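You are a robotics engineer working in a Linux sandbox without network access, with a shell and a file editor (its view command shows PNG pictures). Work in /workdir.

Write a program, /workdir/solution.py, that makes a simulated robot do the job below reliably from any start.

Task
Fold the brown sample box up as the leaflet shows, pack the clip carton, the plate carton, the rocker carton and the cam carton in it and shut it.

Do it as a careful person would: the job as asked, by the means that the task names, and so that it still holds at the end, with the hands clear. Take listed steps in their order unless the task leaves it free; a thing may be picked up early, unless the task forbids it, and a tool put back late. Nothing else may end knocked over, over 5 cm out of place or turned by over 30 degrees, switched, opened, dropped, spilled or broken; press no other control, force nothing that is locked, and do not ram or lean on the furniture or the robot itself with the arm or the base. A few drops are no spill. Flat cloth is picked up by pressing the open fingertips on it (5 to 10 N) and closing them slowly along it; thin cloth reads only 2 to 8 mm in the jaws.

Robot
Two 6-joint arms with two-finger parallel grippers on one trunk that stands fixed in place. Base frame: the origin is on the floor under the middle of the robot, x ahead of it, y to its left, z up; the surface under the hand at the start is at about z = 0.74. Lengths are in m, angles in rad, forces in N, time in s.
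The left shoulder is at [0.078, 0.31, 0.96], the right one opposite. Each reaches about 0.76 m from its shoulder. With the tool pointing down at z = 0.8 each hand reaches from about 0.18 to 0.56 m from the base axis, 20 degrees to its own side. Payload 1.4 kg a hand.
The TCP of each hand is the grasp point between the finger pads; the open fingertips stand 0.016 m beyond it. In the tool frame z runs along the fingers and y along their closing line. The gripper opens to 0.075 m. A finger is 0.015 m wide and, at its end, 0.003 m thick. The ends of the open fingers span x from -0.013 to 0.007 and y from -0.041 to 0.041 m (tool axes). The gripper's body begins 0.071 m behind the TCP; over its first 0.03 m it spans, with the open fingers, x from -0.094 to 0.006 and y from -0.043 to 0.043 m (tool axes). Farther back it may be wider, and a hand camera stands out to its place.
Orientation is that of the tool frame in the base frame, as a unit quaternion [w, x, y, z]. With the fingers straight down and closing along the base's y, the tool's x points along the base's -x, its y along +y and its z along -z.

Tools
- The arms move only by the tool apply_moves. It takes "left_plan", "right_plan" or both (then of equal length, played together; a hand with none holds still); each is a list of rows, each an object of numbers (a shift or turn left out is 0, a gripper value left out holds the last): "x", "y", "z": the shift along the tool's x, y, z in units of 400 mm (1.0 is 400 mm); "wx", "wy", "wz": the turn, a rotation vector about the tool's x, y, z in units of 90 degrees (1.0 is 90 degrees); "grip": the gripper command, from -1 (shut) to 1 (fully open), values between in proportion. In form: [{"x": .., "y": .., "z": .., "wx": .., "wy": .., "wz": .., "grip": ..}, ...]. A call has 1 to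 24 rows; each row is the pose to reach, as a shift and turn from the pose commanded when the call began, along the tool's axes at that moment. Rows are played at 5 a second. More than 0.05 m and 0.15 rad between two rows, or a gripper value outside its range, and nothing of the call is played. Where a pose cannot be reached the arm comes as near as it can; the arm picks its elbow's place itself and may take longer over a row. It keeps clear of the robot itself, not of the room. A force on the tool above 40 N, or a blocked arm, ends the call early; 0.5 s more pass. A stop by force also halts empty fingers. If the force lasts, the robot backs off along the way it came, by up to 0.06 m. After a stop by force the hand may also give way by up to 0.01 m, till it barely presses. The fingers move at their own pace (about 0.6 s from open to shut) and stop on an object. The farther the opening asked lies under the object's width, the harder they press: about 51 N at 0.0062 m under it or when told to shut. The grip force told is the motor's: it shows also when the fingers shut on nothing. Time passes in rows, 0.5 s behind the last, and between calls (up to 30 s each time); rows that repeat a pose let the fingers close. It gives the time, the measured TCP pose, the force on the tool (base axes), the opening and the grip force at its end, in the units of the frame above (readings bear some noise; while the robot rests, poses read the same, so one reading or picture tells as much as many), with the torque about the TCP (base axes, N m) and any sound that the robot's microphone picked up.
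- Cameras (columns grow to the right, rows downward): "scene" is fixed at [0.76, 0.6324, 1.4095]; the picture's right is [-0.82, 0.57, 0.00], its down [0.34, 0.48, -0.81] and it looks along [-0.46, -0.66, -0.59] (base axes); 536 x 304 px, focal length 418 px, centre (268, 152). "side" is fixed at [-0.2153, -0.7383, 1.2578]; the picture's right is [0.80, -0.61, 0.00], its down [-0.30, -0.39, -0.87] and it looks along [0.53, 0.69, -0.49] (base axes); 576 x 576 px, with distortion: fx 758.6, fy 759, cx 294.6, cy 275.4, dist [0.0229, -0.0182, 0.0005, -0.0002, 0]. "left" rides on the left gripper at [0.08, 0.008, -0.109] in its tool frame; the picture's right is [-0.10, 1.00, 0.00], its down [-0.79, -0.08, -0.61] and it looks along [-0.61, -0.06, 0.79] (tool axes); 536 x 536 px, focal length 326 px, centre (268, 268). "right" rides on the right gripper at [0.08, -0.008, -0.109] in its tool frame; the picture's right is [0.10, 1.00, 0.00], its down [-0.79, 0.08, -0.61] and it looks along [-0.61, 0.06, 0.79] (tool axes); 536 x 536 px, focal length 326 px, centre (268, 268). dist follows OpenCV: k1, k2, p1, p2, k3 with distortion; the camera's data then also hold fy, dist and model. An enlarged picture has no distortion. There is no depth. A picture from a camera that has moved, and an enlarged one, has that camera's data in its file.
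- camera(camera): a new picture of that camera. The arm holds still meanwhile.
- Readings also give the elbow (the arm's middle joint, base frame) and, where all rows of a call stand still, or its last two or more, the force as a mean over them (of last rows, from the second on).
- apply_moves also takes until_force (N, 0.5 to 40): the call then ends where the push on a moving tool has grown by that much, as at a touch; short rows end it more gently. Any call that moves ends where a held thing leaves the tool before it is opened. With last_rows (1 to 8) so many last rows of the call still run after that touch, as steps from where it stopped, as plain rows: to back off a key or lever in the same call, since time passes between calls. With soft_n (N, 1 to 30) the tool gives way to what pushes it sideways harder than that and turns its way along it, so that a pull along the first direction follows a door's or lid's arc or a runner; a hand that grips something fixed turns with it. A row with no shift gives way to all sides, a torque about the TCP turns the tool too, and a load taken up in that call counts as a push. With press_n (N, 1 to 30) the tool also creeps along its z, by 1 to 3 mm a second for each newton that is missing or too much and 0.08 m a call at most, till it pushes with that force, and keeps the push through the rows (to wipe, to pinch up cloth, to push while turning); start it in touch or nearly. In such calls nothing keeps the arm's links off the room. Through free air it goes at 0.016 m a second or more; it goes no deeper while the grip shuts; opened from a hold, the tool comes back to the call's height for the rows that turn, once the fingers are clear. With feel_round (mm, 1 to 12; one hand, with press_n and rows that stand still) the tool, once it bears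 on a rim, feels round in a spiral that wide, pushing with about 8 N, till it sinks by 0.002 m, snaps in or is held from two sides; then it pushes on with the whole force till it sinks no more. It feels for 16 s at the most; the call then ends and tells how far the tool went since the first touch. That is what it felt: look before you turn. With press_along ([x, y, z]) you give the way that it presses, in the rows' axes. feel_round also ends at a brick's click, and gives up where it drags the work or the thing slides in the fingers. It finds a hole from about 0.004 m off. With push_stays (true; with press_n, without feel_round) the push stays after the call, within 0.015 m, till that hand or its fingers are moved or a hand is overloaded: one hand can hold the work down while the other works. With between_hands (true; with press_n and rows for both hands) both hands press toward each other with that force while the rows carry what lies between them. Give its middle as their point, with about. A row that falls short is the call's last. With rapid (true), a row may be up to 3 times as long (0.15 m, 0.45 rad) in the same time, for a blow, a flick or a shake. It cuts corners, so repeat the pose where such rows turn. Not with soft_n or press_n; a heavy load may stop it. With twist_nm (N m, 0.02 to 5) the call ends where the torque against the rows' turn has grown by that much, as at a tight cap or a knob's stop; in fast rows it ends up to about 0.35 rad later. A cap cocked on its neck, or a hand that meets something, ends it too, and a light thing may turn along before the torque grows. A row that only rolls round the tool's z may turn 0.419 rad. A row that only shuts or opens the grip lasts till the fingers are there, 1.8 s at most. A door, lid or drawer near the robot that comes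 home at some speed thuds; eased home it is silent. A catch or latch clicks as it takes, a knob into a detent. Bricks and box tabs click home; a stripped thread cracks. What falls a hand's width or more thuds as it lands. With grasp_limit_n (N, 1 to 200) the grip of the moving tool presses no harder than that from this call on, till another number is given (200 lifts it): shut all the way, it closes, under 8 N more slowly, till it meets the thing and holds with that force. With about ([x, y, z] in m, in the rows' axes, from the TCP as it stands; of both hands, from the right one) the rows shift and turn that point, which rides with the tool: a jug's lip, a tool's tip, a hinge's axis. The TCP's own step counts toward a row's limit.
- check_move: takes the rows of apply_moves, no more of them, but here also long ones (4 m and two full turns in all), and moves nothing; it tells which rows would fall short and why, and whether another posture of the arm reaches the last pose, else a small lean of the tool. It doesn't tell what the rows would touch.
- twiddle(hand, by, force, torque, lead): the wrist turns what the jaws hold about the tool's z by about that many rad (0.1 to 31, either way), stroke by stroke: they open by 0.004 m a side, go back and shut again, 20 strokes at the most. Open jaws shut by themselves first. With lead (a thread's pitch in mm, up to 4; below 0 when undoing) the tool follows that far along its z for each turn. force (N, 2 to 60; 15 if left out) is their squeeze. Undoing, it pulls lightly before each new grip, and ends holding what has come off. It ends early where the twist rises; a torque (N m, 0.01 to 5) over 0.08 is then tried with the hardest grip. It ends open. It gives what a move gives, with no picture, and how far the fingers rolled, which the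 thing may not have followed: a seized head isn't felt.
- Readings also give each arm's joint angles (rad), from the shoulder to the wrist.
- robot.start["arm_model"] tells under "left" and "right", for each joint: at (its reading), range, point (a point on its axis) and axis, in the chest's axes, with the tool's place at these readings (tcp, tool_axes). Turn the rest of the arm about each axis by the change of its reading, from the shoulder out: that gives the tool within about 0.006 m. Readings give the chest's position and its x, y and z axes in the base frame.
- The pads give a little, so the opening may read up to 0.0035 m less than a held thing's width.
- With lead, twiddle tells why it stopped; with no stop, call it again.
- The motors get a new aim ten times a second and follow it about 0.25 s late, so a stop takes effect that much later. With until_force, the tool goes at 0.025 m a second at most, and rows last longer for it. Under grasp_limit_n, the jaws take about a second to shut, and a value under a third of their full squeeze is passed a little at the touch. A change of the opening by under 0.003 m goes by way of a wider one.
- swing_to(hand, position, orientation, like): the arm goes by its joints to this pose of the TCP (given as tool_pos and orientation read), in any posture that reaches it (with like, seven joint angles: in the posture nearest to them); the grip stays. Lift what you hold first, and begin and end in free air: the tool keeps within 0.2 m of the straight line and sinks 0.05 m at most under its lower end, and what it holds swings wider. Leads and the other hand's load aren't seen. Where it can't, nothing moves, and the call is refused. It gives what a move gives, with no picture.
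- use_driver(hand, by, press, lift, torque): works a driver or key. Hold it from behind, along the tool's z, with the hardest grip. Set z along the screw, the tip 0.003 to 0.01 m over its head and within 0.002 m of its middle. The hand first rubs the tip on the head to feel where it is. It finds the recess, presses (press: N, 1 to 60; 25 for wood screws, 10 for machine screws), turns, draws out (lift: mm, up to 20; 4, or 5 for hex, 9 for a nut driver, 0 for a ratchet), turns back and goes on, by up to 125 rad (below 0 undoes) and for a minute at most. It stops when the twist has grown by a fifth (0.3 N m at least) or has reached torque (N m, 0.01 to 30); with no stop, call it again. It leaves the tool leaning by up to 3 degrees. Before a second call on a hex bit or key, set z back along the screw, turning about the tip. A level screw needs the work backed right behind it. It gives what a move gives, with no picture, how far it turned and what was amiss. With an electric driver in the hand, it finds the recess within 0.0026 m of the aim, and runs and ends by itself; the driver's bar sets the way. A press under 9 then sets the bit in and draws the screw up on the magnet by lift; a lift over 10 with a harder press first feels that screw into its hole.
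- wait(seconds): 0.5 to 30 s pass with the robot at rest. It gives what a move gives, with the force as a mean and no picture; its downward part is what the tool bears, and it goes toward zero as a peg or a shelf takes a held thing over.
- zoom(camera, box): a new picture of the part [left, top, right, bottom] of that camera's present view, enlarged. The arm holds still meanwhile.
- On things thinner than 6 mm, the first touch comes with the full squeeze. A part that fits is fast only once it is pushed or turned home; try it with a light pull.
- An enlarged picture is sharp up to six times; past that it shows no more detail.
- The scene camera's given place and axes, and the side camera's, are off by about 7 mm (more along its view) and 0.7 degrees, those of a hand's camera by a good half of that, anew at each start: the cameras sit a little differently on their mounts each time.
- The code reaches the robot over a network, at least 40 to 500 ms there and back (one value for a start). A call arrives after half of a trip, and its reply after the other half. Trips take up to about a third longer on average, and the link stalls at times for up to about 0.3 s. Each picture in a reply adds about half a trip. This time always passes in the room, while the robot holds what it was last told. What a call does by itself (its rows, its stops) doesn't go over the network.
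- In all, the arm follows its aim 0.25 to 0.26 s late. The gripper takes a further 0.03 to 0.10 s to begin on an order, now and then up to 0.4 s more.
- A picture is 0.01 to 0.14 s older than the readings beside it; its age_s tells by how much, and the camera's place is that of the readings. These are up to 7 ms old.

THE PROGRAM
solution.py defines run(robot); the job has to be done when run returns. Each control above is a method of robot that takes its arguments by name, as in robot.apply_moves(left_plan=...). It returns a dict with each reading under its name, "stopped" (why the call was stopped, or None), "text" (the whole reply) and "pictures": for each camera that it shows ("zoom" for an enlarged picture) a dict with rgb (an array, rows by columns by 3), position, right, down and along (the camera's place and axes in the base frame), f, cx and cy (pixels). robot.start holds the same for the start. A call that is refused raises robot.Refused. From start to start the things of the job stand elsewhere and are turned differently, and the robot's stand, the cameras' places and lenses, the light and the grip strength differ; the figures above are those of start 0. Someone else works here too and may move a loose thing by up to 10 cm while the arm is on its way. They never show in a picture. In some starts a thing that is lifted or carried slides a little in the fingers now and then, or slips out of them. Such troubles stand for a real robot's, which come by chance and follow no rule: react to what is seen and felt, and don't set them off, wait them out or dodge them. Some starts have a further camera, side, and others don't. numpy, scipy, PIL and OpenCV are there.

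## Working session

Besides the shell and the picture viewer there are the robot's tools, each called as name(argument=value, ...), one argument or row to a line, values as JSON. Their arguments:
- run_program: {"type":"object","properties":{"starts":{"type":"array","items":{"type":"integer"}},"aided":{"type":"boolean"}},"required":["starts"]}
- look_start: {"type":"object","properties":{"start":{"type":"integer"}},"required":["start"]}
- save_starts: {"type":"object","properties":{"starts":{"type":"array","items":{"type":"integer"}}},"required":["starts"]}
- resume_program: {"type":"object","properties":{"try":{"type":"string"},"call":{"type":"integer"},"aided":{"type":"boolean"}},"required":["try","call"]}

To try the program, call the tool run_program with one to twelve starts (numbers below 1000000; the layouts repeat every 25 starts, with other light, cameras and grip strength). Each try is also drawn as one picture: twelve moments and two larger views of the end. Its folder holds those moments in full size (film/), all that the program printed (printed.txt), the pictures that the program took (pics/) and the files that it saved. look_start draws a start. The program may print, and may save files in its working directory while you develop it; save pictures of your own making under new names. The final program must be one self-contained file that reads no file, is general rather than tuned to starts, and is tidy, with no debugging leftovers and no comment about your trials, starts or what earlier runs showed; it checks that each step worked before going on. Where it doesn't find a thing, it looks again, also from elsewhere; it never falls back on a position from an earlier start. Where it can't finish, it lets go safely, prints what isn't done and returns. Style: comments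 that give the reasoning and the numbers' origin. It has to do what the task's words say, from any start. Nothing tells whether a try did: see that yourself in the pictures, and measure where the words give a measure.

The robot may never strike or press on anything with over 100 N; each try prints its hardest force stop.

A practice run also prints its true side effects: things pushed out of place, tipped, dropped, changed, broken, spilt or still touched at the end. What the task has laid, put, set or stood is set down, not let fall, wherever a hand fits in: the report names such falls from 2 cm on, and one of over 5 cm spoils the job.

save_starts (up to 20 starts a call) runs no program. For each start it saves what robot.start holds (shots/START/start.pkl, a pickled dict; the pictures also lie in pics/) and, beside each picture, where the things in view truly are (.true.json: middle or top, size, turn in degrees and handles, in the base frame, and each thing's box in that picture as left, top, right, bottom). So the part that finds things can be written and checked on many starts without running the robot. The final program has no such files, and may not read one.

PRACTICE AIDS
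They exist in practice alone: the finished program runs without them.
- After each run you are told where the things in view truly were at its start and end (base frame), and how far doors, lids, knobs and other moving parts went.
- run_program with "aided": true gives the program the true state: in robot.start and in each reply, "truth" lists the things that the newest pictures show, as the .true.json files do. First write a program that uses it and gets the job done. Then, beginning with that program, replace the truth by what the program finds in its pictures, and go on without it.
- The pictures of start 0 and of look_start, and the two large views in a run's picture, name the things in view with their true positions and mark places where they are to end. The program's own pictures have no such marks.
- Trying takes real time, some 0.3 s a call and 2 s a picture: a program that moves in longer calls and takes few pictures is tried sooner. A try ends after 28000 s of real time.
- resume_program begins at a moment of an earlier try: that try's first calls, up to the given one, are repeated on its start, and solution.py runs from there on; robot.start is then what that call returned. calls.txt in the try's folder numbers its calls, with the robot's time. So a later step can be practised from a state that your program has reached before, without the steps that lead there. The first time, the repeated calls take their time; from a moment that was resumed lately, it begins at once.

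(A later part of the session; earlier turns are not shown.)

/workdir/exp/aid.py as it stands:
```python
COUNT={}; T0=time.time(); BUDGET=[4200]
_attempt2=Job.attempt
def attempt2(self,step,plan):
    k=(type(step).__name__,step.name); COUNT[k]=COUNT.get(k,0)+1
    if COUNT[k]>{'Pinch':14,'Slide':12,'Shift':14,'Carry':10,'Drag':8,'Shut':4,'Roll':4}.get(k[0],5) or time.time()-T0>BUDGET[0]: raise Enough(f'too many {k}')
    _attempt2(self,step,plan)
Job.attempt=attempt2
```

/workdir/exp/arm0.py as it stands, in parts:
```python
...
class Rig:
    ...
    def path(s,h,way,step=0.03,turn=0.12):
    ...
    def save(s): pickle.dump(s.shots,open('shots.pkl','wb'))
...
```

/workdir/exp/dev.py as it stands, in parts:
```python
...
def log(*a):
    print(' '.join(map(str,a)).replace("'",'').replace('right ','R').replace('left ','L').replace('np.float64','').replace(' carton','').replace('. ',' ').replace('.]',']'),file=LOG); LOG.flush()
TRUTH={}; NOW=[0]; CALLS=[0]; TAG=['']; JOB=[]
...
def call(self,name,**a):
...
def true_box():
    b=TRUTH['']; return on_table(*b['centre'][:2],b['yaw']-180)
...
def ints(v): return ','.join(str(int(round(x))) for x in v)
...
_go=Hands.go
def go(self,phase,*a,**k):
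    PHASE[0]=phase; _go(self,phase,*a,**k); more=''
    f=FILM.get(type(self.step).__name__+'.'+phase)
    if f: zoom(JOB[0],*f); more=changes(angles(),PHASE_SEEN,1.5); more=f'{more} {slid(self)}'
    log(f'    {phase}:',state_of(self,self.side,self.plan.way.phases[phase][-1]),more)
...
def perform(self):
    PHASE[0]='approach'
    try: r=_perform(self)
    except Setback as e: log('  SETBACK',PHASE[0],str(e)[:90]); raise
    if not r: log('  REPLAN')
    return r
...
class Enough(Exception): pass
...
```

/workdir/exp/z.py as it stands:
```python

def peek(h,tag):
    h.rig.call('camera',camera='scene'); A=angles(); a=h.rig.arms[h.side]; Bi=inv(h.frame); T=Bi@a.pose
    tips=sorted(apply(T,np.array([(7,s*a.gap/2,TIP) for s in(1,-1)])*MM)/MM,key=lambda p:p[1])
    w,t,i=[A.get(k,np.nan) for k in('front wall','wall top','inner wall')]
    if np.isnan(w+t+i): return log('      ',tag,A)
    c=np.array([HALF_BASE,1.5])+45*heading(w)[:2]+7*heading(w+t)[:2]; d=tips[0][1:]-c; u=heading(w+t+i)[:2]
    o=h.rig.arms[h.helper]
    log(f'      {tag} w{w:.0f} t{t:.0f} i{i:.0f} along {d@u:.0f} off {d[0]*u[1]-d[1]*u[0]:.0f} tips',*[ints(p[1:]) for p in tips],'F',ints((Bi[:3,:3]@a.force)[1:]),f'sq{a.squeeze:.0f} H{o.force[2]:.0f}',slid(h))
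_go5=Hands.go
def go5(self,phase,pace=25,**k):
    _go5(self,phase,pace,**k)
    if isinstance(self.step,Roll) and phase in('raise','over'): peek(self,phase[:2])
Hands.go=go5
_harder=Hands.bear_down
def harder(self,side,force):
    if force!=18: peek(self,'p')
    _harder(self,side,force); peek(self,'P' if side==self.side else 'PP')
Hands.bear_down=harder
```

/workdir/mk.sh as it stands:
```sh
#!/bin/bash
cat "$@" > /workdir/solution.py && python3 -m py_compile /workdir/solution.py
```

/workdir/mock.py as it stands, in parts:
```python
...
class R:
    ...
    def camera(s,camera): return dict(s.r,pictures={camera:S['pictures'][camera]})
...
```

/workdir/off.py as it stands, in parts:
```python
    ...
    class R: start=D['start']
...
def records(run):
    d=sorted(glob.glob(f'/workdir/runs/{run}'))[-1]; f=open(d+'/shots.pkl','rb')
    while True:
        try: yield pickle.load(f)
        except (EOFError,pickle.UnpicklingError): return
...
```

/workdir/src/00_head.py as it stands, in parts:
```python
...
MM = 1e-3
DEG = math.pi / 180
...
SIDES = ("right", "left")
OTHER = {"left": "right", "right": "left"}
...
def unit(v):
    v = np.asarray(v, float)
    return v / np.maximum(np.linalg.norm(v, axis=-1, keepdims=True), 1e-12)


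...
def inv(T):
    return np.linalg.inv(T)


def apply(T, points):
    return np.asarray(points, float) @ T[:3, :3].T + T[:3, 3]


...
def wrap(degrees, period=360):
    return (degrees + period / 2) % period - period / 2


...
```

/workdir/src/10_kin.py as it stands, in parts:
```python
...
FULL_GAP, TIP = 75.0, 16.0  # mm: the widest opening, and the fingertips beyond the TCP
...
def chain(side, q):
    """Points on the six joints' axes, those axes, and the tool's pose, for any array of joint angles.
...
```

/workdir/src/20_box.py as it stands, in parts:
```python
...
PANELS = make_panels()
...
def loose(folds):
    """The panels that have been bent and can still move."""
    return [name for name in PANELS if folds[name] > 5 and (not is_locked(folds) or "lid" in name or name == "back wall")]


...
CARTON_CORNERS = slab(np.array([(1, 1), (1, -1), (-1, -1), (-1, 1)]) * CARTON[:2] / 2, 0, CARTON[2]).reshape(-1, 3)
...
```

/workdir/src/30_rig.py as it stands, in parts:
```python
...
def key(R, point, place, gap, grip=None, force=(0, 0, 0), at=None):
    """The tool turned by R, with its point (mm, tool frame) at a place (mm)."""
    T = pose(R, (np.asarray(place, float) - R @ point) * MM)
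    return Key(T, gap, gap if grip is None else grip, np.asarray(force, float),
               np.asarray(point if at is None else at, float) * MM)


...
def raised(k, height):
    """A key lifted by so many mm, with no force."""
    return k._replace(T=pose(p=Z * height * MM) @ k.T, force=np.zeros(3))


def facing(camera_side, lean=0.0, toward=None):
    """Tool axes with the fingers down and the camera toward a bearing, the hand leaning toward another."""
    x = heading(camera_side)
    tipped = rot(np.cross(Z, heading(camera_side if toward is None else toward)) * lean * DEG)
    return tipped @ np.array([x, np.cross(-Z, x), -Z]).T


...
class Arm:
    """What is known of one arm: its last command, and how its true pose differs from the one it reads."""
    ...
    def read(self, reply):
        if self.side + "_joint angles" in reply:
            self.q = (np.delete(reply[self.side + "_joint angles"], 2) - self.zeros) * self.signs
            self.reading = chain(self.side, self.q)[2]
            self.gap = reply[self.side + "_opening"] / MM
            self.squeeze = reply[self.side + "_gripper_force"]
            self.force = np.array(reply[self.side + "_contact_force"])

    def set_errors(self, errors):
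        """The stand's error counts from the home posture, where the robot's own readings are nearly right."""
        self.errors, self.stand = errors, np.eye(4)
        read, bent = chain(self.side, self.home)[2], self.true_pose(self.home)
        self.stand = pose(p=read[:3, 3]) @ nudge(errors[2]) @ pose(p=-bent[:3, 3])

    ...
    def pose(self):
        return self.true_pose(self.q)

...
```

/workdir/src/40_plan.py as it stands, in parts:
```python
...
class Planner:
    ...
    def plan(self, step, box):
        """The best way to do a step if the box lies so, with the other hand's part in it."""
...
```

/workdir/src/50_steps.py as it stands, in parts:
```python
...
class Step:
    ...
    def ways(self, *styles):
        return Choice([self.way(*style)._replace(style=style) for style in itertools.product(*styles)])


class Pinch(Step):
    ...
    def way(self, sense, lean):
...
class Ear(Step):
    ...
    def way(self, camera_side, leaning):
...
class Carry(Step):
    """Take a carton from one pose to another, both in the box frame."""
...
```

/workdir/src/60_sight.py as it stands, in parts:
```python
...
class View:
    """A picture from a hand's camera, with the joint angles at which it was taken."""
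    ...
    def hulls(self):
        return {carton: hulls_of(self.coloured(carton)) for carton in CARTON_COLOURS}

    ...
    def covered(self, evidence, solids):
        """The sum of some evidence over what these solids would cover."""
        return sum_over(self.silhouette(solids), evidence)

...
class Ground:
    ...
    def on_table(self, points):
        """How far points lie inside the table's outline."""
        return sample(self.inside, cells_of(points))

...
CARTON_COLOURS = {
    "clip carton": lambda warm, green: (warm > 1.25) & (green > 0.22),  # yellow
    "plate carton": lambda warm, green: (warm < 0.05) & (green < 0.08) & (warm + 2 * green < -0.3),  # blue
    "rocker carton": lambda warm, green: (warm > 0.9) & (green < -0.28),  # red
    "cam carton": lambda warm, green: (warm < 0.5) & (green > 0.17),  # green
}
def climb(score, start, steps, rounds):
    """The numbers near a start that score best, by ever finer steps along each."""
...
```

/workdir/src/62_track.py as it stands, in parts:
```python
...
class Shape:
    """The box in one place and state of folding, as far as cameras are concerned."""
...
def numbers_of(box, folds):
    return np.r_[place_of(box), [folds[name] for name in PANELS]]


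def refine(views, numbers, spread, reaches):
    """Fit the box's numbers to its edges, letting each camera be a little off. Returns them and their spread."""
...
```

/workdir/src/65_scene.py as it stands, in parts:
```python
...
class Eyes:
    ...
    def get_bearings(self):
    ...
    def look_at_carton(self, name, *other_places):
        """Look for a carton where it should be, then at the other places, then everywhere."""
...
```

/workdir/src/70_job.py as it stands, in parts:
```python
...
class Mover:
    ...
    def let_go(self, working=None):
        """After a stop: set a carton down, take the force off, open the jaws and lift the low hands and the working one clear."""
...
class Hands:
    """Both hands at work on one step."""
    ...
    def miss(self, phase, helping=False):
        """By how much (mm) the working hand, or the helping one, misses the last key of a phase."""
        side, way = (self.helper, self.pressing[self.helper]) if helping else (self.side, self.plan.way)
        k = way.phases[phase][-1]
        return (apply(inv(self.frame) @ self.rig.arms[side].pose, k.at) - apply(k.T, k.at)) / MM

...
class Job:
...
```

View /workdir/v/m.png

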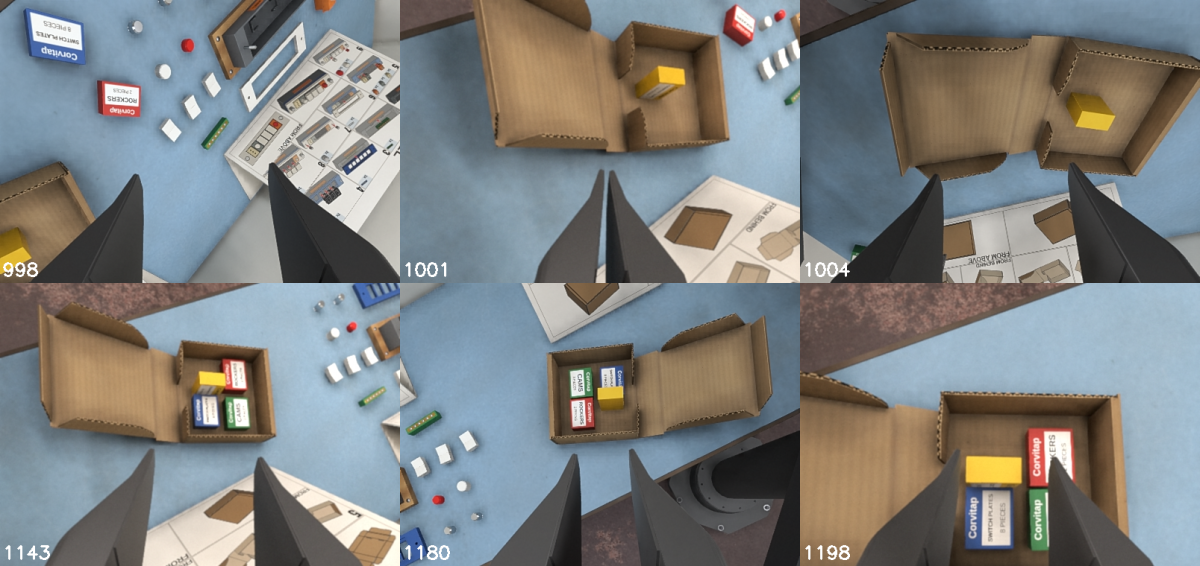

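```bash
cd /workdir && grep -n -A12 "^def facing\|^def lowest_corner\|^def key\|^def raised\|^def pressing" src/*.py | cut -c1-170 | head -80; sed -n '/^class Rig/,$p' src/30_rig.py | cut -c1-170; sed -n '/def aim/,/^$/p' src/30_rig.py
```

```text
src/30_rig.py:8:def key(R, point, place, gap, grip=None, force=(0, 0, 0), at=None):
src/30_rig.py-9-    """The tool turned by R, with its point (mm, tool frame) at a place (mm)."""
src/30_rig.py-10-    T = pose(R, (np.asarray(place, float) - R @ point) * MM)
src/30_rig.py-11-    return Key(T, gap, gap if grip is None else grip, np.asarray(force, float),
src/30_rig.py-12-               np.asarray(point if at is None else at, float) * MM)
src/30_rig.py-13-
src/30_rig.py-14-
src/30_rig.py-15-def stacked(keys):
src/30_rig.py-16-    """Many keys as one whose fields are arrays."""
src/30_rig.py-17-    return Key(*map(np.array, zip(*keys)))
src/30_rig.py-18-
src/30_rig.py-19-
src/30_rig.py:20:def raised(k, height):
src/30_rig.py-21-    """A key lifted by so many mm, with no force."""
src/30_rig.py-22-    return k._replace(T=pose(p=Z * height * MM) @ k.T, force=np.zeros(3))
src/30_rig.py-23-
src/30_rig.py-24-
src/30_rig.py:25:def facing(camera_side, lean=0.0, toward=None):
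src/30_rig.py-26-    """Tool axes with the fingers down and the camera toward a bearing, the hand leaning toward another."""
src/30_rig.py-27-    x = heading(camera_side)
src/30_rig.py-28-    tipped = rot(np.cross(Z, heading(camera_side if toward is None else toward)) * lean * DEG)
src/30_rig.py-29-    return tipped @ np.array([x, np.cross(-Z, x), -Z]).T
src/30_rig.py-30-
src/30_rig.py-31-
src/30_rig.py-32-def foremost(points, direction):
src/30_rig.py-33-    """The point that lies farthest in a direction, or the mean of those within a millimetre or so of it."""
src/30_rig.py-34-    weights = np.exp(points @ direction - (points @ direction).max())
src/30_rig.py-35-    return weights @ points / weights.sum()
src/30_rig.py-36-
src/30_rig.py-37-
src/30_rig.py:38:def lowest_corner(R, gap):
src/30_rig.py-39-    return foremost(np.array([(x, s * (gap / 2 + 1.5), TIP) for x in (-7, 7) for s in (-1, 1)]), -R[2])
src/30_rig.py-40-
src/30_rig.py-41-
src/30_rig.py-42-def finger_points(R, gap, height):
src/30_rig.py-43-    """Points along the fingers' outer edges (mm, tool frame), up to so far above their lowest one."""
src/30_rig.py-44-    back = np.arange(0, 60, 2)
src/30_rig.py-45-    points = np.vstack([np.c_[x, s * (gap / 2 + 2 + 0.2 * back), TIP - back] for x in (7 + 0 * back, -8 - 0.78 * back) for s in (-1, 1)])
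src/30_rig.py-46-    return points[points @ R[2] < (points @ R[2]).min() + height]
src/30_rig.py-47-
src/30_rig.py-48-
src/30_rig.py-49-# An arm's errors, in rad and m. Rows: the joints' offsets, their sag per N m of load, the pose of the arm's stand,
src/30_rig.py-50-# and that of the camera's mount. This type of arm leans back by a degree, and its wrist's joints are the soft ones.
--
src/40_plan.py:46:def pressing(R, point, place, press, dislike, coming_from=None):
src/40_plan.py-47-    """The way to press down with the fingertips. The jaws stay ajar, or they would count as gripping.
src/40_plan.py-48-
src/40_plan.py-49-    A fingertip that leans by about 48 degrees has no hold on card, so no way uses that lean.
src/40_plan.py-50-    """
src/40_plan.py-51-    down = key(R, point, place, 4, force=-press * Z)
src/40_plan.py-52-    coming_from = Z / 2 - R[:, 2] if coming_from is None else coming_from
src/40_plan.py-53-    above = down._replace(T=pose(p=coming_from * (65 - place[2] * 2 / 3) * MM) @ down.T, force=np.zeros(3))
src/40_plan.py-54-    return Way({"above": [above], "down": [down]}, dislike)
src/40_plan.py-55-
src/40_plan.py-56-
src/40_plan.py-57-@functools.lru_cache
src/40_plan.py-58-def pins(spots, press, leans=(18, 32, 43)):
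class Rig:
    """The robot's calls. Rows count from the commanded pose, so that pose is kept track of here."""

    def __init__(self, robot):
        self.robot = robot
        self.arms = {side: Arm(side, robot.start) for side in SIDES}
        self.clicks = 0

    def call(self, name, **arguments):
        try:
            reply = getattr(self.robot, name)(**arguments)
        except self.robot.Refused as refusal:
            raise Setback(f"{name} was refused: {refusal}") from None
        for arm in self.arms.values():
            arm.read(reply)
        self.clicks += sum(line.count("click") for line in reply["text"].splitlines() if line.startswith("heard"))
        return reply

    def check(self, reply, patient=False):
        """Give up after a stop, unless card has only slid between the jaws. Any stop takes the push off both hands."""
        if reply["stopped"]:
            for arm in self.arms.values():
                arm.command, arm.grip = arm.reading, min(arm.grip, arm.gap)
            if not (patient and "left the tool" in reply["text"]):
                raise Setback(reply["stopped"])

    def swing(self, side, q):
        """Go through free air by the joints. The pose is absolute, which also rights the tracked command."""
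        arm, T = self.arms[side], chain(side, q)[2]
        x, y, z, w = Rotation.from_matrix(T[:3, :3]).as_quat().tolist()
        try:
            reply = self.call("swing_to", hand=side, position=T[:3, 3].tolist(), orientation=[w, x, y, z],
                              like=np.insert(q * arm.signs + arm.zeros, 2, 0).tolist())
        except Setback:
            self.play({side: [(T, arm.grip) for T in chain(side, np.linspace(arm.q, q, 12)[1:])[2]]}, 30)
        else:
            arm.command = T
            self.check(reply)

    def play(self, targets, pace, **options):
        """Take one hand or both through commanded poses with their openings, at most pace mm a row."""
        def rows_needed(A, a, B, b):
            distance, angle = apart(A, B)
            return math.ceil(max(distance / MM / pace, angle / 0.12, abs(b - a) / pace / 2, 1) - 0.001)

        def row(arm, T, grip):
            D = inv(arm.command) @ T
            numbers = np.r_[D[:3, 3] / 0.4, rotvec(D[:3, :3]) / (90 * DEG), np.clip(2 * grip / FULL_GAP - 1, -1, 1)]
            return dict(zip(("x", "y", "z", "wx", "wy", "wz", "grip"), numbers.tolist()))

        def paced(moments):
            for before, after in zip(moments, moments[1:]):
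                legs = [(*a, *b) for a, b in zip(before, after)]
                n = max(rows_needed(*leg) for leg in legs)
                yield from ([(blend(A, B, i / n), a + (b - a) * i / n) for A, a, B, b in legs] for i in range(1, n + 1))

        arms, ahead, stops = [self.arms[side] for side in targets], list(zip(*targets.values())), 0
        pushing = {side: [(arm.command, arm.grip)] for side, arm in self.arms.items()
                   if side not in targets and apart(arm.command, arm.reading)[0] > 0.02}
        while ahead:
            now = [(arm.command, arm.grip) for arm in arms]
            ahead = list(paced([now, *ahead]))
            plans = {arm.side + "_plan": [row(arm, *aim) for aim in track] for arm, track in zip(arms, zip(*ahead[:24]))}
            reply = self.call("apply_moves", **plans, **options)
            # A call whose reply names a row has ended before that row.
            played = min(map(int, re.findall(r"\brow (\d+)", reply["text"])), default=25) - 1
            for arm, aim in zip(arms, [now, *ahead[:played]][-1]):
                arm.command, arm.grip = aim
            stops += bool(reply["stopped"])
            self.check(reply, stops < 4)
            if reply["stopped"] and pushing:
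                self.play(pushing, 6)
            if "short by" in reply["text"]:
                # A command that is cut short by a little only takes a little off the push.
                if max(apart(arm.command, T)[0] for arm, (T, _) in zip(arms, ahead[-1])) < 0.02:
                    return
                raise Setback("a hand fell short")
            del ahead[:played]

    def go(self, frame, keys, pace=25, **options):
        """Take each hand that is named through its keys."""
        targets = {side: [(chain(side, self.arms[side].aim(frame, k))[2], k.grip) for k in own] for side, own in keys.items()}
        self.play(targets, pace, **options)

    def set_grip(self, side, grip):
        arm = self.arms[side]
        if abs(arm.grip - grip) > 3:
            self.play({side: [(arm.command, grip)]}, 40)


    def aim(self, frame, k):
        """The joint angles to command so that the tool truly takes a key and pushes as it says."""
        offset, sag = self.errors[:2]
        T = inv(self.stand) @ frame @ k.T
        q = joints_for(self.side, T)
        push = wind_up(self.side, q, k.force @ frame[:3, :3].T, dot(T[..., :3, :3], k.at[..., None, :]) + T[..., :3, 3])
        return q - offset - sag * weight_torques(self.side, q) + push
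```

```bash
cd /workdir && cat > exp/v.py <<'EOF'

def where(h,tag):
    h.rig.call('camera',camera=h.side); t=TRUTH[h.step.name]; B=true_box()
    log('       ',tag,ints(apply(inv(B),np.array(t['centre']))/MM),round(wrap(t['yaw']-TRUTH['']['yaw'],180)),'tool',ints(apply(inv(h.frame),h.rig.arms[h.side].pose[:3,3])/MM))
_go7=Hands.go
def go7(self,phase,pace=25,**k):
    _go7(self,phase,pace,**k)
    if self.step.name in CARTON_COLOURS and phase in('near','lower','ease','open','leave','push'): where(self,phase)
Hands.go=go7
EOF
cat > exp/y.py <<'EOF'

_attempt3=Job.attempt
def attempt3(self,step,plan):
    if sum(COUNT.values())>=MOST: raise Enough('next')
    _attempt3(self,step,plan)
Job.attempt=attempt3
Job.finish=lambda self: None
Job.MOST_SETBACKS=1
MOST=1
EOF
python3 res.py 095_start470:947 095_start470:1063 095_start470:1193 && ./mk.sh src/*.py exp/dev.py exp/aid.py exp/state.py exp/x.py exp/z.py exp/y.py exp/v.py && echo ok
```

```text
095_start470:947 1695.0
095_start470:1063 1858.2
095_start470:1193 2038.4
ok
```

resume_program(
  try="095_start470",
  call=947,
  aided=true,
)

```text
start 470: the program ran to its end; ended at 1821 s after 60 calls; force stops 0; side effects: none; picture: runs/096_start470/film.png
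truly, at the start (base frame, m): brown sample box middle [0.289, -0.036, 0.741], turned 135.0 degrees; clip carton middle [0.666, 0.061, 0.75], turned -11.0 degrees; brown sample box inside top [0.288, -0.037, 0.743], turned 135.0 degrees; plate carton middle [0.533, 0.108, 0.75], turned -151.0 degrees; rocker carton middle [0.631, 0.185, 0.75], turned 161.0 degrees; cam carton middle [0.449, 0.168, 0.75], turned 164.0 degrees; brown sample box left side middle [0.359, -0.106, 0.741], turned to 0.0 degrees (shut 90.0, open 0.0); brown sample box left back ear middle [0.289, -0.175, 0.741], turned to 0.0 degrees (shut 90.0, open 0.0); brown sample box back wall middle [0.219, -0.106, 0.741], turned to -0.0 degrees (shut 90.0, open 0.0); brown sample box left front ear middle [0.431, -0.034, 0.741], turned to -0.0 degrees (shut 90.0, open 0.0); brown sample box front wall middle [0.36, 0.035, 0.741], turned to -0.0 degrees (shut 90.0, open 0.0); brown sample box right front ear middle [0.292, 0.106, 0.741], turned to -0.0 degrees (shut 90.0, open 0.0); brown sample box inner wall middle [0.396, 0.071, 0.741], turned to 0.0 degrees (shut 90.0, open 0.0); brown sample box wall top middle [0.378, 0.053, 0.741], turned to -0.0 degrees (shut 90.0, open 0.0); brown sample box right side middle [0.219, 0.035, 0.741], turned to -0.0 degrees (shut 90.0, open 0.0); brown sample box left lid wing middle [0.213, -0.237, 0.741], turned to 0.0 degrees (shut 90.0, open 0.0)
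truly, at the end (base frame, m): brown sample box middle [0.425, -0.088, 0.742], turned 131.0 degrees; clip carton middle [0.664, 0.063, 0.75], turned -12.0 degrees; brown sample box inside top [0.423, -0.089, 0.743], turned 131.0 degrees; plate carton middle [0.55, 0.309, 0.75], turned 180.0 degrees; rocker carton middle [0.627, 0.251, 0.75], turned -180.0 degrees; cam carton middle [0.264, -0.455, 0.75], turned 4.0 degrees; brown sample box right lid wing middle [0.219, -0.151, 0.742], turned to 0.5 degrees (shut 90.0, open 0.0); brown sample box lid middle [0.28, -0.216, 0.741], turned to 0.0 degrees (shut 90.0, open 0.0); brown sample box lid flap middle [0.213, -0.275, 0.742], turned to 0.0 degrees (shut 90.0, open 0.0); brown sample box right back ear middle [0.286, -0.081, 0.75], turned to 0.6 degrees (shut 90.0, open 0.0); brown sample box back wall middle [0.35, -0.154, 0.741], turned to 0.0 degrees (shut 90.0, open 0.0); brown sample box left lid wing middle [0.337, -0.285, 0.742], turned to 0.1 degrees (shut 90.0, open 0.0); brown sample box right side middle [0.36, -0.015, 0.749], turned to 20.5 degrees (shut 90.0, open 0.0); brown sample box left back ear middle [0.416, -0.228, 0.742], turned to 0.3 degrees (shut 90.0, open 0.0); brown sample box left side middle [0.49, -0.163, 0.742], turned to 0.3 degrees (shut 90.0, open 0.0); leaflet middle [0.553, -0.267, 0.873], turned -140.0 degrees
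truly, parts that move: brown sample box left side turns from 90 (shut) to 0 (open) degrees: 0 at the start, -0.1 to 0.3 on the way, 0.3 at the end; brown sample box left back ear turns from 90 (shut) to 0 (open) degrees: 0 at the start, 0 to 0.3 on the way, 0.3 at the end; brown sample box back wall turns from 90 (shut) to 0 (open) degrees: -0 at the start, -0.5 to 1.7 on the way, 0 at the end; brown sample box left front ear turns from 90 (shut) to 0 (open) degrees: -0 at the start, -0 to 0.9 on the way, 0.4 at the end; brown sample box front wall turns from 90 (shut) to 0 (open) degrees: -0 at the start, -0 to 0.9 on the way, -0 at the end; brown sample box right front ear turns from 90 (shut) to 0 (open) degrees: -0 at the start, -4.2 to 0.2 on the way, 0.1 at the end; brown sample box inner wall turns from 90 (shut) to 0 (open) degrees: 0 at the start, -0.1 to 0.1 on the way, 0.1 at the end; brown sample box wall top turns from 90 (shut) to 0 (open) degrees: -0 at the start, -0.1 to 0.1 on the way, -0.1 at the end
Setback at the clip carton: the box has been moved
Setback: the box doesn't look as it should
```

```bash
cd /workdir; cut -c1-150 runs/096_start470/log.txt | head -40
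```

```text
box 507,59,-70 {clip: 675,64,-13, plate: 557,313,6, rocker: 632,254,5, cam: 267,-450,1}
#950 Carry clip l13 cam -124 lean 45>-124 x49 | to 465,77,-70
    above: err -1,1,-2 gap 62/62 sq 0 F -1,-1,0 
    down: err 1,2,6 gap 62/62 sq 0 F 1,1,1 
    grip: err 1,3,3 gap 41/42 sq 26 F 1,2,0 
    lift: err -3,-1,-9 gap 41/42 sq 27 F -5,-5,0 
    grip: err -1,0,2 gap 41/42 sq 26 F 0,0,0 
  SETBACK grip the box has been moved
    look 2: [0.36, 0.46] [1.6 1.8 0.3] []
    look 3: [0.32, 0.47, 0.39] [1.3 1.3 0.2] [(13, (1.0)), (70, (8.0)), (81, (4.4))]
    look 4: [0.33, 0.47, 0.41, 0.5] [1.2 1.3 0.2] [(11, (0.9)), (70, (8.0)), (19, (5.1))]
    look 5: [0.35, 0.45, 0.35, 0.48, 0.55] [1  1  0.1] [(10, (1.1)), (68, (8.0)), (14, (7.2))]
WORK the box doesnt look as it should
end 1820s real 70s calls 1007
```

```bash
cd /workdir && cat > exp/u.py <<'EOF'

def where(h,tag):
    h.rig.call('camera',camera=h.side); t=TRUTH[h.step.name]; k=h.plan.way.phases['open'][0]; R=(h.frame@k.T)[:3,:3]; a=unit(np.cross(Z,R[:,1])); a*=np.sign(a@R[:,0]); A=np.array([a,np.cross(Z,a),Z])
    c=np.array(t['centre']); arm=h.rig.arms[h.side]
    if tag=='near': h.c0,h.t0=c*(1,1,0)+(0,0,.74),arm.pose[:3,3]*(1,1,0)+(0,0,.74)
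    OUT.append(f'{tag} c {ints(A@(c-h.c0)/MM)} t {ints(A@(arm.pose[:3,3]-h.t0)/MM)} F{arm.force[2]:.0f}')
OUT=[]; VAR=['A']
def go7(self,phase,pace=25,**k):
    if phase=='open' and VAR[0]=='B':
        self.frame=self.frame@pose(p=max(self.miss('lower')[2]+1,0)*MM*Z)
        self.rig.go(self.frame,{self.side:[raised(self.plan.way.phases['lower'][-1],0)]},8); where(self,'ease')
    if phase=='open' and VAR[0]=='C': pace=1
    _go(self,phase,pace,**k)
    if phase in('near','lower','open','leave'): where(self,phase)
Hands.go=go7
def work(self):
    self.eyes.get_bearings(); s=self.scene
    for lean,deep,var in itertools.product((45,30),(0,4),'ABC'):
        best=[]
        for n,c in s.cartons.items():
            here=inv(s.box)@c; st=Carry(s.folds,n,here,pose(p=-deep*MM*Z)@here); st.choice=st.ways((0,180,90,270),(0,),(lean,))
            p=self.planner.plan(st,s.box); best.append((p.cost,n,st,p))
        _,n,st,p=min(best,key=lambda b:b[0])
        if p.room<0: continue
        VAR[0]=var; OUT.clear()
        try: Hands(self.mover,self.eyes,st,p).perform()
        except Setback: self.mover.let_go(p.side)
        log('X',lean,deep,var,p.side[0],' | '.join(OUT[1:])); self.eyes.look_at_carton(n)
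Job.work=work
Job.finish=lambda self: None
EOF
./mk.sh src/*.py exp/dev.py exp/aid.py exp/u.py && echo ok
```

```text
ok
```

run_program(
  starts=[463,473],
  aided=true,
)

```text
start 463: the program ran to its end; ended at 396 s after 340 calls; force stops 0; side effects: none; picture: runs/097_start463/film.png
truly, at the start (base frame, m): brown sample box middle [0.391, -0.2, 0.741], turned -177.0 degrees; clip carton middle [0.417, 0.218, 0.75], turned -76.0 degrees; brown sample box inside top [0.391, -0.201, 0.743], turned -177.0 degrees; plate carton middle [0.458, 0.067, 0.75], turned 16.0 degrees; rocker carton middle [0.572, 0.124, 0.75], turned -51.0 degrees; cam carton middle [0.33, 0.174, 0.75], turned -157.0 degrees; brown sample box right front ear middle [0.286, -0.104, 0.741], turned to -0.0 degrees (shut 90.0, open 0.0); brown sample box front wall middle [0.385, -0.101, 0.741], turned to -0.0 degrees (shut 90.0, open 0.0); brown sample box wall top middle [0.384, -0.075, 0.741], turned to 0.0 degrees (shut 90.0, open 0.0); brown sample box right side middle [0.292, -0.205, 0.741], turned to 0.0 degrees (shut 90.0, open 0.0); brown sample box inner wall middle [0.382, -0.049, 0.741], turned to 0.0 degrees (shut 90.0, open 0.0); brown sample box left front ear middle [0.484, -0.092, 0.741], turned to -0.0 degrees (shut 90.0, open 0.0); cap nut middle [0.365, 0.35, 0.748], turned -90.0 degrees; brown sample box left side middle [0.49, -0.194, 0.741], turned to 0.0 degrees (shut 90.0, open 0.0); dimmer knob middle [0.43, 0.35, 0.747], turned -90.0 degrees; brown sample box right back ear middle [0.298, -0.304, 0.741], turned to 0.0 degrees (shut 90.0, open 0.0)
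truly, at the end (base frame, m): brown sample box middle [0.391, -0.2, 0.741], turned -177.0 degrees; clip carton middle [0.417, 0.218, 0.75], turned -76.0 degrees; brown sample box inside top [0.391, -0.201, 0.743], turned -177.0 degrees; plate carton middle [0.458, 0.081, 0.75], turned 17.0 degrees; rocker carton middle [0.65, 0.12, 0.75], turned -37.0 degrees; cam carton middle [0.33, 0.174, 0.75], turned -157.0 degrees; brown sample box right back ear middle [0.298, -0.304, 0.741], turned to 0.0 degrees (shut 90.0, open 0.0); brown sample box right side middle [0.292, -0.205, 0.741], turned to 0.0 degrees (shut 90.0, open 0.0); brown sample box back wall middle [0.397, -0.299, 0.741], turned to -0.0 degrees (shut 90.0, open 0.0); brown sample box inner wall middle [0.382, -0.049, 0.741], turned to 0.0 degrees (shut 90.0, open 0.0); brown sample box right lid wing middle [0.313, -0.401, 0.741], turned to 0.0 degrees (shut 90.0, open 0.0); brown sample box lid middle [0.402, -0.393, 0.741], turned to 0.0 degrees (shut 90.0, open 0.0); brown sample box right front ear middle [0.286, -0.104, 0.741], turned to -0.0 degrees (shut 90.0, open 0.0); brown sample box wall top middle [0.384, -0.075, 0.741], turned to 0.0 degrees (shut 90.0, open 0.0); brown sample box front wall middle [0.385, -0.101, 0.741], turned to -0.0 degrees (shut 90.0, open 0.0); brown sample box left back ear middle [0.495, -0.293, 0.741], turned to 0.0 degrees (shut 90.0, open 0.0)
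truly, parts that move: brown sample box right front ear turns from 90 (shut) to 0 (open) degrees: -0 at the start, -0 to -0 on the way, -0 at the end; brown sample box front wall turns from 90 (shut) to 0 (open) degrees: -0 at the start, -0 to -0 on the way, -0 at the end; brown sample box wall top turns from 90 (shut) to 0 (open) degrees: 0 at the start, 0 to 0 on the way, 0 at the end; brown sample box right side turns from 90 (shut) to 0 (open) degrees: 0 at the start, 0 to 0 on the way, 0 at the end; brown sample box inner wall turns from 90 (shut) to 0 (open) degrees: 0 at the start, 0 to 0 on the way, 0 at the end; brown sample box left front ear turns from 90 (shut) to 0 (open) degrees: -0 at the start, -0 to -0 on the way, -0 at the end; brown sample box left side turns from 90 (shut) to 0 (open) degrees: 0 at the start, 0 to 0 on the way, 0 at the end; brown sample box right back ear turns from 90 (shut) to 0 (open) degrees: 0 at the start, 0 to 0 on the way, 0 at the end

start 473: the program ran to its end; ended at 399 s after 339 calls; force stops 0; side effects: none; picture: runs/097_start473/film.png
truly, at the start (base frame, m): brown sample box middle [0.364, -0.167, 0.741], turned 155.0 degrees; clip carton middle [0.591, 0.182, 0.75], turned -170.0 degrees; brown sample box inside top [0.363, -0.169, 0.743], turned 155.0 degrees; plate carton middle [0.33, 0.15, 0.75], turned -35.0 degrees; rocker carton middle [0.427, 0.077, 0.75], turned 82.0 degrees; cam carton middle [0.351, 0.243, 0.75], turned -81.0 degrees; brown sample box right side middle [0.274, -0.125, 0.741], turned to 0.0 degrees (shut 90.0, open 0.0); brown sample box right front ear middle [0.318, -0.033, 0.741], turned to -0.0 degrees (shut 90.0, open 0.0); brown sample box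 front wall middle [0.406, -0.078, 0.741], turned to -0.0 degrees (shut 90.0, open 0.0); brown sample box right back ear middle [0.233, -0.214, 0.741], turned to 0.0 degrees (shut 90.0, open 0.0); brown sample box wall top middle [0.417, -0.054, 0.741], turned to -0.0 degrees (shut 90.0, open 0.0); brown sample box inner wall middle [0.428, -0.031, 0.741], turned to 0.0 degrees (shut 90.0, open 0.0); brown sample box back wall middle [0.322, -0.257, 0.741], turned to -0.0 degrees (shut 90.0, open 0.0); brown sample box left side middle [0.454, -0.21, 0.741], turned to -0.0 degrees (shut 90.0, open 0.0); brown sample box left front ear middle [0.497, -0.118, 0.741], turned to -0.0 degrees (shut 90.0, open 0.0); brown sample box right lid wing middle [0.2, -0.307, 0.741], turned to 0.0 degrees (shut 90.0, open 0.0)
truly, at the end (base frame, m): brown sample box middle [0.364, -0.167, 0.741], turned 155.0 degrees; clip carton middle [0.553, 0.168, 0.75], turned -174.0 degrees; brown sample box inside top [0.363, -0.169, 0.743], turned 155.0 degrees; plate carton middle [0.33, 0.15, 0.75], turned -35.0 degrees; rocker carton middle [0.423, 0.074, 0.75], turned 83.0 degrees; cam carton middle [0.351, 0.243, 0.75], turned -81.0 degrees; brown sample box right side middle [0.274, -0.125, 0.741], turned to 0.0 degrees (shut 90.0, open 0.0); brown sample box right back ear middle [0.233, -0.214, 0.741], turned to 0.0 degrees (shut 90.0, open 0.0); brown sample box back wall middle [0.322, -0.257, 0.741], turned to -0.0 degrees (shut 90.0, open 0.0); brown sample box right front ear middle [0.318, -0.033, 0.741], turned to -0.0 degrees (shut 90.0, open 0.0); brown sample box front wall middle [0.406, -0.078, 0.741], turned to -0.0 degrees (shut 90.0, open 0.0); brown sample box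 wall top middle [0.417, -0.054, 0.741], turned to -0.0 degrees (shut 90.0, open 0.0); brown sample box right lid wing middle [0.2, -0.307, 0.741], turned to 0.0 degrees (shut 90.0, open 0.0); brown sample box left side middle [0.454, -0.21, 0.741], turned to -0.0 degrees (shut 90.0, open 0.0); brown sample box lid middle [0.282, -0.342, 0.741], turned to -0.0 degrees (shut 90.0, open 0.0); brown sample box inner wall middle [0.428, -0.031, 0.741], turned to 0.0 degrees (shut 90.0, open 0.0)
truly, parts that move: brown sample box right side turns from 90 (shut) to 0 (open) degrees: 0 at the start, 0 to 0 on the way, 0 at the end; brown sample box right front ear turns from 90 (shut) to 0 (open) degrees: -0 at the start, -0 to -0 on the way, -0 at the end; brown sample box front wall turns from 90 (shut) to 0 (open) degrees: -0 at the start, -0 to -0 on the way, -0 at the end; brown sample box right back ear turns from 90 (shut) to 0 (open) degrees: 0 at the start, 0 to 0 on the way, 0 at the end; brown sample box wall top turns from 90 (shut) to 0 (open) degrees: -0 at the start, -0 to -0 on the way, -0 at the end; brown sample box inner wall turns from 90 (shut) to 0 (open) degrees: 0 at the start, 0 to 0 on the way, 0 at the end; brown sample box back wall turns from 90 (shut) to 0 (open) degrees: -0 at the start, -0 to -0 on the way, -0 at the end; brown sample box left side turns from 90 (shut) to 0 (open) degrees: -0 at the start, -0 to -0 on the way, -0 at the end
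```

```bash
cd /workdir; grep -h -E "^X|SETB" runs/097_*/log.txt | cut -c1-190
```

```text
X 45 0 A r lower c 2,0,10 t 3,0,21 F1 | open c 2,0,10 t 2,1,19 F1 | leave c 2,0,10 t 2,0,81 F-2
X 45 0 B r lower c 2,1,10 t 2,1,19 F2 | ease c 0,1,12 t 0,0,21 F-0 | open c 0,1,10 t -1,1,22 F-1 | leave c 0,1,10 t -1,1,83 F-2
X 45 0 C l 
X 45 4 A l lower c 0,2,10 t 0,1,19 F2 | open c -1,2,10 t -2,0,20 F1 | leave c -1,2,10 t 3,4,75 F-0
X 45 4 B r lower c 0,0,10 t 0,2,21 F4 | ease c 0,0,10 t -1,1,23 F-1 | open c -1,-3,10 t 1,2,21 F-0 | leave c -1,-2,10 t 2,1,87 F-2
X 45 4 C r lower c -2,0,10 t -2,-1,22 F4 | open c -3,-1,10 t 0,-1,16 F1 | leave c -3,-1,10 t 1,-1,79 F-2
X 30 0 A r lower c 0,0,10 t 0,0,21 F3 | open c 0,0,10 t -2,-1,21 F0 | leave c 0,0,10 t 0,-1,84 F-1
X 30 0 B r lower c 2,0,10 t 1,1,22 F3 | ease c 0,0,11 t 0,1,24 F-0 | open c 0,-1,10 t -1,0,25 F0 | leave c 0,-1,10 t -1,1,87 F-1
X 30 0 C r lower c 4,1,10 t 3,1,20 F5 | open c 1,0,10 t 2,-1,20 F0 | leave c 1,0,10 t 2,0,84 F-1
X 30 4 A r lower c 0,0,10 t 0,1,21 F3 | open c 0,0,10 t -2,0,20 F0 | leave c 0,0,10 t 0,3,79 F-1
X 30 4 B r lower c 1,1,10 t 1,2,20 F4 | ease c 0,-1,11 t 1,0,22 F1 | open c 0,-1,10 t 1,0,22 F0 | leave c 0,-1,10 t 2,1,86 F-2
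X 30 4 C r lower c -4,-2,10 t -2,-1,20 F5 | open c -6,-3,10 t -5,-2,18 F1 | leave c -6,-3,10 t -2,-2,79 F-0
X 45 0 A r lower c 1,-1,10 t 1,-2,20 F2 | open c 1,-1,10 t -2,-1,21 F1 | leave c 1,-1,10 t 0,-2,83 F-1
X 45 0 B l lower c 0,1,10 t 0,1,21 F2 | ease c 0,1,10 t -1,1,23 F1 | open c 0,1,10 t -1,1,22 F0 | leave c 0,1,10 t 0,0,85 F-2
X 45 0 C l lower c 2,-1,10 t 1,-1,20 F3 | open c 0,0,10 t -4,1,24 F1 | leave c 0,0,10 t 1,-1,83 F-2
X 45 4 A l lower c 2,0,10 t 1,0,20 F5 | open c 2,0,10 t -2,-2,21 F3 | leave c 2,-1,10 t 1,-2,79 F-1
X 45 4 B l lower c 0,0,10 t 1,3,20 F4 | ease c 0,0,10 t 0,3,22 F-0 | open c 0,0,10 t 0,3,22 F0 | leave c 0,0,10 t 3,2,86 F-1
X 45 4 C l lower c 2,1,10 t 1,-1,21 F6 | open c 1,1,10 t -1,-1,21 F1 | leave c 1,1,10 t 3,-2,80 F-2
X 30 0 A l lower c 4,-1,10 t 3,0,22 F3 | open c 4,-1,10 t 0,1,24 F1 | leave c 4,-1,10 t 2,0,84 F-1
X 30 0 B l lower c 2,-2,10 t 2,0,22 F4 | ease c 2,-1,11 t 2,0,23 F-0 | open c 2,-2,10 t 0,1,24 F1 | leave c 2,-2,10 t 1,1,88 F-1
X 30 0 C l lower c 0,2,10 t -1,3,23 F3 | open c -1,3,10 t -3,4,22 F-0 | leave c -1,3,10 t 0,3,84 F-1
X 30 4 A l lower c 2,0,10 t 1,1,22 F4 | open c 2,0,10 t 0,2,23 F1 | leave c 2,0,10 t 3,0,80 F-2
X 30 4 B l lower c 1,0,10 t 1,0,21 F3 | ease c 1,0,10 t 0,0,23 F-0 | open c 1,0,10 t 0,-1,22 F0 | leave c 1,0,10 t 2,-1,87 F0
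X 30 4 C l lower c 1,0,10 t 1,-1,21 F4 | open c -1,1,10 t -3,0,23 F1 | leave c -1,1,10 t 3,-2,80 F-1
```

```bash
cd /workdir && cat > t94.py <<'EOF'
from off import *
import glob,os,re
from multiprocessing import Pool
def one(d):
    out=[]
    run=os.path.basename(d); L=open(d+'/log.txt').read(); A=list(records(run)); R=[r for r in A if r['kind']=='shot']
    arms={h:Arm(h,[r for r in A if r['kind']=='start'][0]['start']) for h in SIDES}; cal=[r for r in A if r['kind']=='cal'][0]
    for h in SIDES: arms[h].set_errors(cal['errors'][h])
    def view(r):
        for h,a in arms.items(): a.q,a.gap=r['read'][h]; a.reading=chain(h,a.q)[2]
        return View(arms[r['cam']],arms[OTHER[r['cam']]],r['pic'])
    for r in R[:6]: view(r)
    for m in re.finditer(r'#(\d+) Carry (\w+) (\w)\d+ cam (-?\d+) lean (\d+)>(-?\d+).*?to (\S+)\n((?:  .*\n)+)',L):
        call,name,side,cam,lean,ldir,to,body=m.groups(); call=int(call); n=name+' carton'
        if 'near:' not in body: continue
        S=[r for r in R if r['call']>call][:2]
        def loc(r):
            T=r['truth']; b=T['']; B=on_table(*b['centre'][:2],b['yaw']-180); return apply(inv(B),np.array(T[n]['centre']))/MM
        ov=[r for r in S if r['truth'][n]['t']==r['t'] and loc(r)[2]>50]
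        if not ov: continue
        ov=ov[0]; v=view(ov); tool=v.arm.pose; a=unit(np.cross(Z,tool[:3,1])); a*=np.sign(a@tool[:3,0]); ln=round(math.asin(-tool[:3,2]@a)/DEG/15)*15
        held=inv(key(facing(90 if v.arm.gap>48 else 0,ln),(0,0,TIP-6),(0,0,11),0).T)
        folds=ov['folds']; B=Shape(refine([v],numbers_of(ov['box'],folds),np.r_[0.008,0.008,2,[4 if x in loose(folds) else .01 for x in PANELS]],(14,6,3))[0]).box
        C=apply(tool@held,CARTON_CORNERS); true=apply(B,loc(ov)*MM)-C.mean(0)
        ev=np.float32((2.0*v.hulls[n]-1)*v.free)
        s1=climb(lambda s:v.covered(ev,[C+s*a]),[0],[.004],3)[0]; s2=climb(lambda s:v.covered(ev,[C+s[0]*a+s[1]*Z]),[0,0],[.004,.002],3)[0]
        ray=unit(v.camera[:3,3]-C.mean(0)); ray=unit(ray-tool[:3,1]*(ray@tool[:3,1])); up=np.cross(ray,tool[:3,1])
        s3=climb(lambda s:v.covered(ev,[C+s[1]*ray+s[0]*up]),[0,0],[.002,.004],3)[0]; s3=s3[1]*ray+s3[0]*up
        out.append((ln,true@a/MM,true[2]/MM,s1[0]/MM,s2[0]/MM,s2[1]/MM,s3@a/MM,s3[2]/MM,ray[2],int(run[-3:]),ov['call']))
    return out
E=np.array(sum(Pool(8).map(one,sorted(glob.glob('runs/095_*')+glob.glob('runs/081_*'))),[])); np.save('v/slip.npy',E)
for ln in sorted(set(E[:,0])):
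    e=E[E[:,0]==ln]; rms=lambda x:f'{x.mean():.1f}±{x.std():.1f} max {abs(x).max():.0f}'
    print(ln,len(e),f'sin {e[:,8].mean():.2f}','none',rms(e[:,1]),'| now',rms(e[:,1]-e[:,3]*(abs(e[:,3])>4)),'| 1d',rms(e[:,1]-e[:,3]),'| 2d',rms(e[:,1]-e[:,4]),'| ray',rms(e[:,1]-e[:,6]),'| z',rms(e[:,2]),rms(e[:,2]-e[:,7]))
print(E[abs(E[:,1])>5].round(0).astype(int))
EOF
python3 t94.py
```

```text
-15.0 5 sin 0.95 none -0.8±0.9 max 2 | now -0.8±0.9 max 2 | 1d -0.8±0.9 max 2 | 2d -0.6±0.6 max 1 | ray -0.0±0.6 max 1 | z -4.1±2.5 max 9 1.3±1.5 max 3
0.0 26 sin 0.83 none -0.3±1.4 max 3 | now -0.3±1.4 max 3 | 1d -0.7±1.2 max 3 | 2d -0.0±1.5 max 3 | ray 0.9±1.3 max 3 | z -1.9±1.9 max 7 1.9±2.0 max 5
15.0 24 sin 0.66 none 1.0±2.1 max 5 | now -0.4±2.4 max 5 | 1d -1.7±2.0 max 5 | 2d -1.9±2.1 max 6 | ray 2.5±2.2 max 10 | z -2.0±1.8 max 6 3.4±2.2 max 10
30.0 33 sin 0.45 none 0.4±2.5 max 7 | now -2.0±3.9 max 10 | 1d -3.2±3.2 max 10 | 2d -2.9±3.1 max 9 | ray 3.5±2.7 max 12 | z -2.1±2.4 max 8 3.0±2.1 max 9
45.0 13 sin 0.21 none 0.9±1.7 max 4 | now -7.6±6.0 max 15 | 1d -7.9±5.5 max 15 | 2d -7.3±5.3 max 13 | ray 5.4±4.3 max 17 | z -2.9±2.4 max 6 2.1±1.8 max 7
[[ 30   7  -1   7   8   1   3  -3   0 466 912]
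 [ 30  -6  -2  -1   0   1 -10  -6   0 468 881]
 [ 15   5  -3   5   4  -2   3  -3   1 473 804]]
```

```bash
cd /workdir && for d in runs/095_* runs/081_*; do echo -n "${d: -3}: "; grep -A10 "Pinch inner wall" $d/log.txt | grep -E "look|lift" | sed -E 's/.*\[\(([0-9-]+),.*/\1;/; s/.*lift: .*gap ([0-9]+\/[0-9]+).*/(\1)/' | tr '\n' ' '; echo; done; sed -n '/^#544/,/^#6/p' runs/095_start462/log.txt | cut -c1-170 | tail -22; grep -n -o -E "^#[0-9]+ [A-Za-z]+|wall top: [0-9]+" runs/095_start462/log.txt | tail -32 | tr '\n' ' '
```

```text
462: (57/66) 9; (43/64) 14; 
463: (55/66) 7; (56/64) 12; (56/63) 15; 
464: (48/66) 1; (46/66) 7; (54/64) 13; 
465: (45/66) 8; (49/64) 16; 
466: (55/66) 8; (58/64) 14; 
467: (47/66) 5; (48/65) 9; (51/64) 11; (55/63) 14; 
468: (48/66) 7; (54/65) 12; (54/63) 13; 
469: (45/66) 8; (45/64) 8; (54/64) 12; (49/63) 10; (46/64) 9; (48/64) 11; 
470: (57/66) 7; (47/65) 11; (45/63) 12; 
471: (56/66) 10; (50/64) 16; 
472: (57/66) 6; (48/65) 10; (60/64) 15; 
473: (59/66) 6; (46/65) 14; 
437: (62/66) 7; (58/64) 14; 
438: (57/66) 6; (44/65) 11; (48/64) 12; (54/63) 13; 
439: (58/66) 8; (45/64) 14; 
440: (61/66) 14; (42/63) 11; (63/64) 17; 
441: (45/66) 8; (46/64) 14; 
442: (45/66) 9; (45/64) 13; 
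443: (51/66) 6; (51/65) 13; (49/63) 15; 
444: (54/66) 9; (57/64) 11; (48/64) 11; (42/64) 13; 
445: (45/66) 8; (52/64) 13; (50/63) 15; 
447: (56/66) 9; (59/64) 16; 
448: (53/66) 6; (58/65) 13; (60/63) 15; 
449: (60/66) 8; (55/64) 14; 
    raise: err -2,-7,5 gap 75/75 sq 0 F -1,2,1 
      ra w78 t38 i26 along 30 off 1 tips 59,71 118,25 F 2,1 sq0 H18 
    over: err -4,1,-3 gap 51/50 sq 0 F 2,2,2 
      ov w88 t47 i39 along 33 off 1 tips 41,56 83,26 F 2,2 sq0 H17 
    tuck: err -4,1,1 gap 51/50 sq 1 F -2,-1,6 {inner wall: 48, wall top: 52, front wall: 91, Lfront ear: 97, Rfront ear: 102, Lside: 84, Rside: 85} 
    close: err -4,6,-6 gap 37/37 sq 0 F 2,-1,2 {inner wall: 56, wall top: 85, front wall: 87, Lfront ear: 89, Rfront ear: 89, Lside: 88, Rside: 88} 
    push: err -8,3,-7 gap 22/27 sq 2 F 0,0,2 
    shut: err -9,-2,-3 gap 12/12 sq 60 F -5,7,10 {inner wall: 107, wall top: 73, front wall: 91} box 0,-3,1
    held: err -6,-4,-7 gap 9/10 sq 22 F 3,-2,-1 
    held: err -7,-3,-7 gap 9/10 sq 13 F 1,-1,-1 
  NOTE heard: click, click
  NOTE stopped in row 1 (Rhand): the arm was blocked; the commanded pose is now the measured one
  SETBACK eased stopped in row 1 (Rhand): the arm was blocked; the commanded pose is now the measured
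    look 2: [0.0, 0.0] [0.5 0.6 0.1] [(90, (0.5)), (90, (0.0)), (90, (0.0))]
  => 358,26,-30 {front wall: 90, wall top: 90, inner wall: 90, Lside: 89, Rside: 89, Rfront ear: 90} 
#587 Shift box l42 cam -90 lean 1>-180 x-77 | to 440,60,-20
    down: err 2,-1,3 gap 24/24 sq 0 F 0,1,2 
    grip: err 1,0,1 gap 2/3 sq 25 F 0,0,1 
    leave: err -1,0,-3 gap 24/24 sq 0 F 0,0,-2 
    look 2: [0.02, 0.0] [0.6 0.6 0.1] []
  => 437,56,-21 {} 
#604 Pinch Rlid wing r38 cam -90 lean 2>-180 x-79 | 
191:#501 Roll 197:wall top: 43 198:wall top: 45 199:wall top: 47 201:wall top: 50 207:wall top: 31 208:#544 Roll 214:wall top: 52 215:wall top: 85 217:wall top: 73 224:wall top: 90 225:#587 Shift 231:#604 Pinch 238:#621 Pinch 247:#639 Pinch 256:#655 Pinch 266:#673 Pinch 276:#691 Pinch 286:#710 Pinch 295:#726 Pinch 305:#744 Pinch 315:#763 Pinch 324:#779 Pinch 333:#795 Pinch 343:#812 Shift 349:#828 LiftLid 358:#850 Carry 369:#877 Carry 380:#904 Carry 391:#929 Carry 402:#966 Shut 405:wall top: 79 
```

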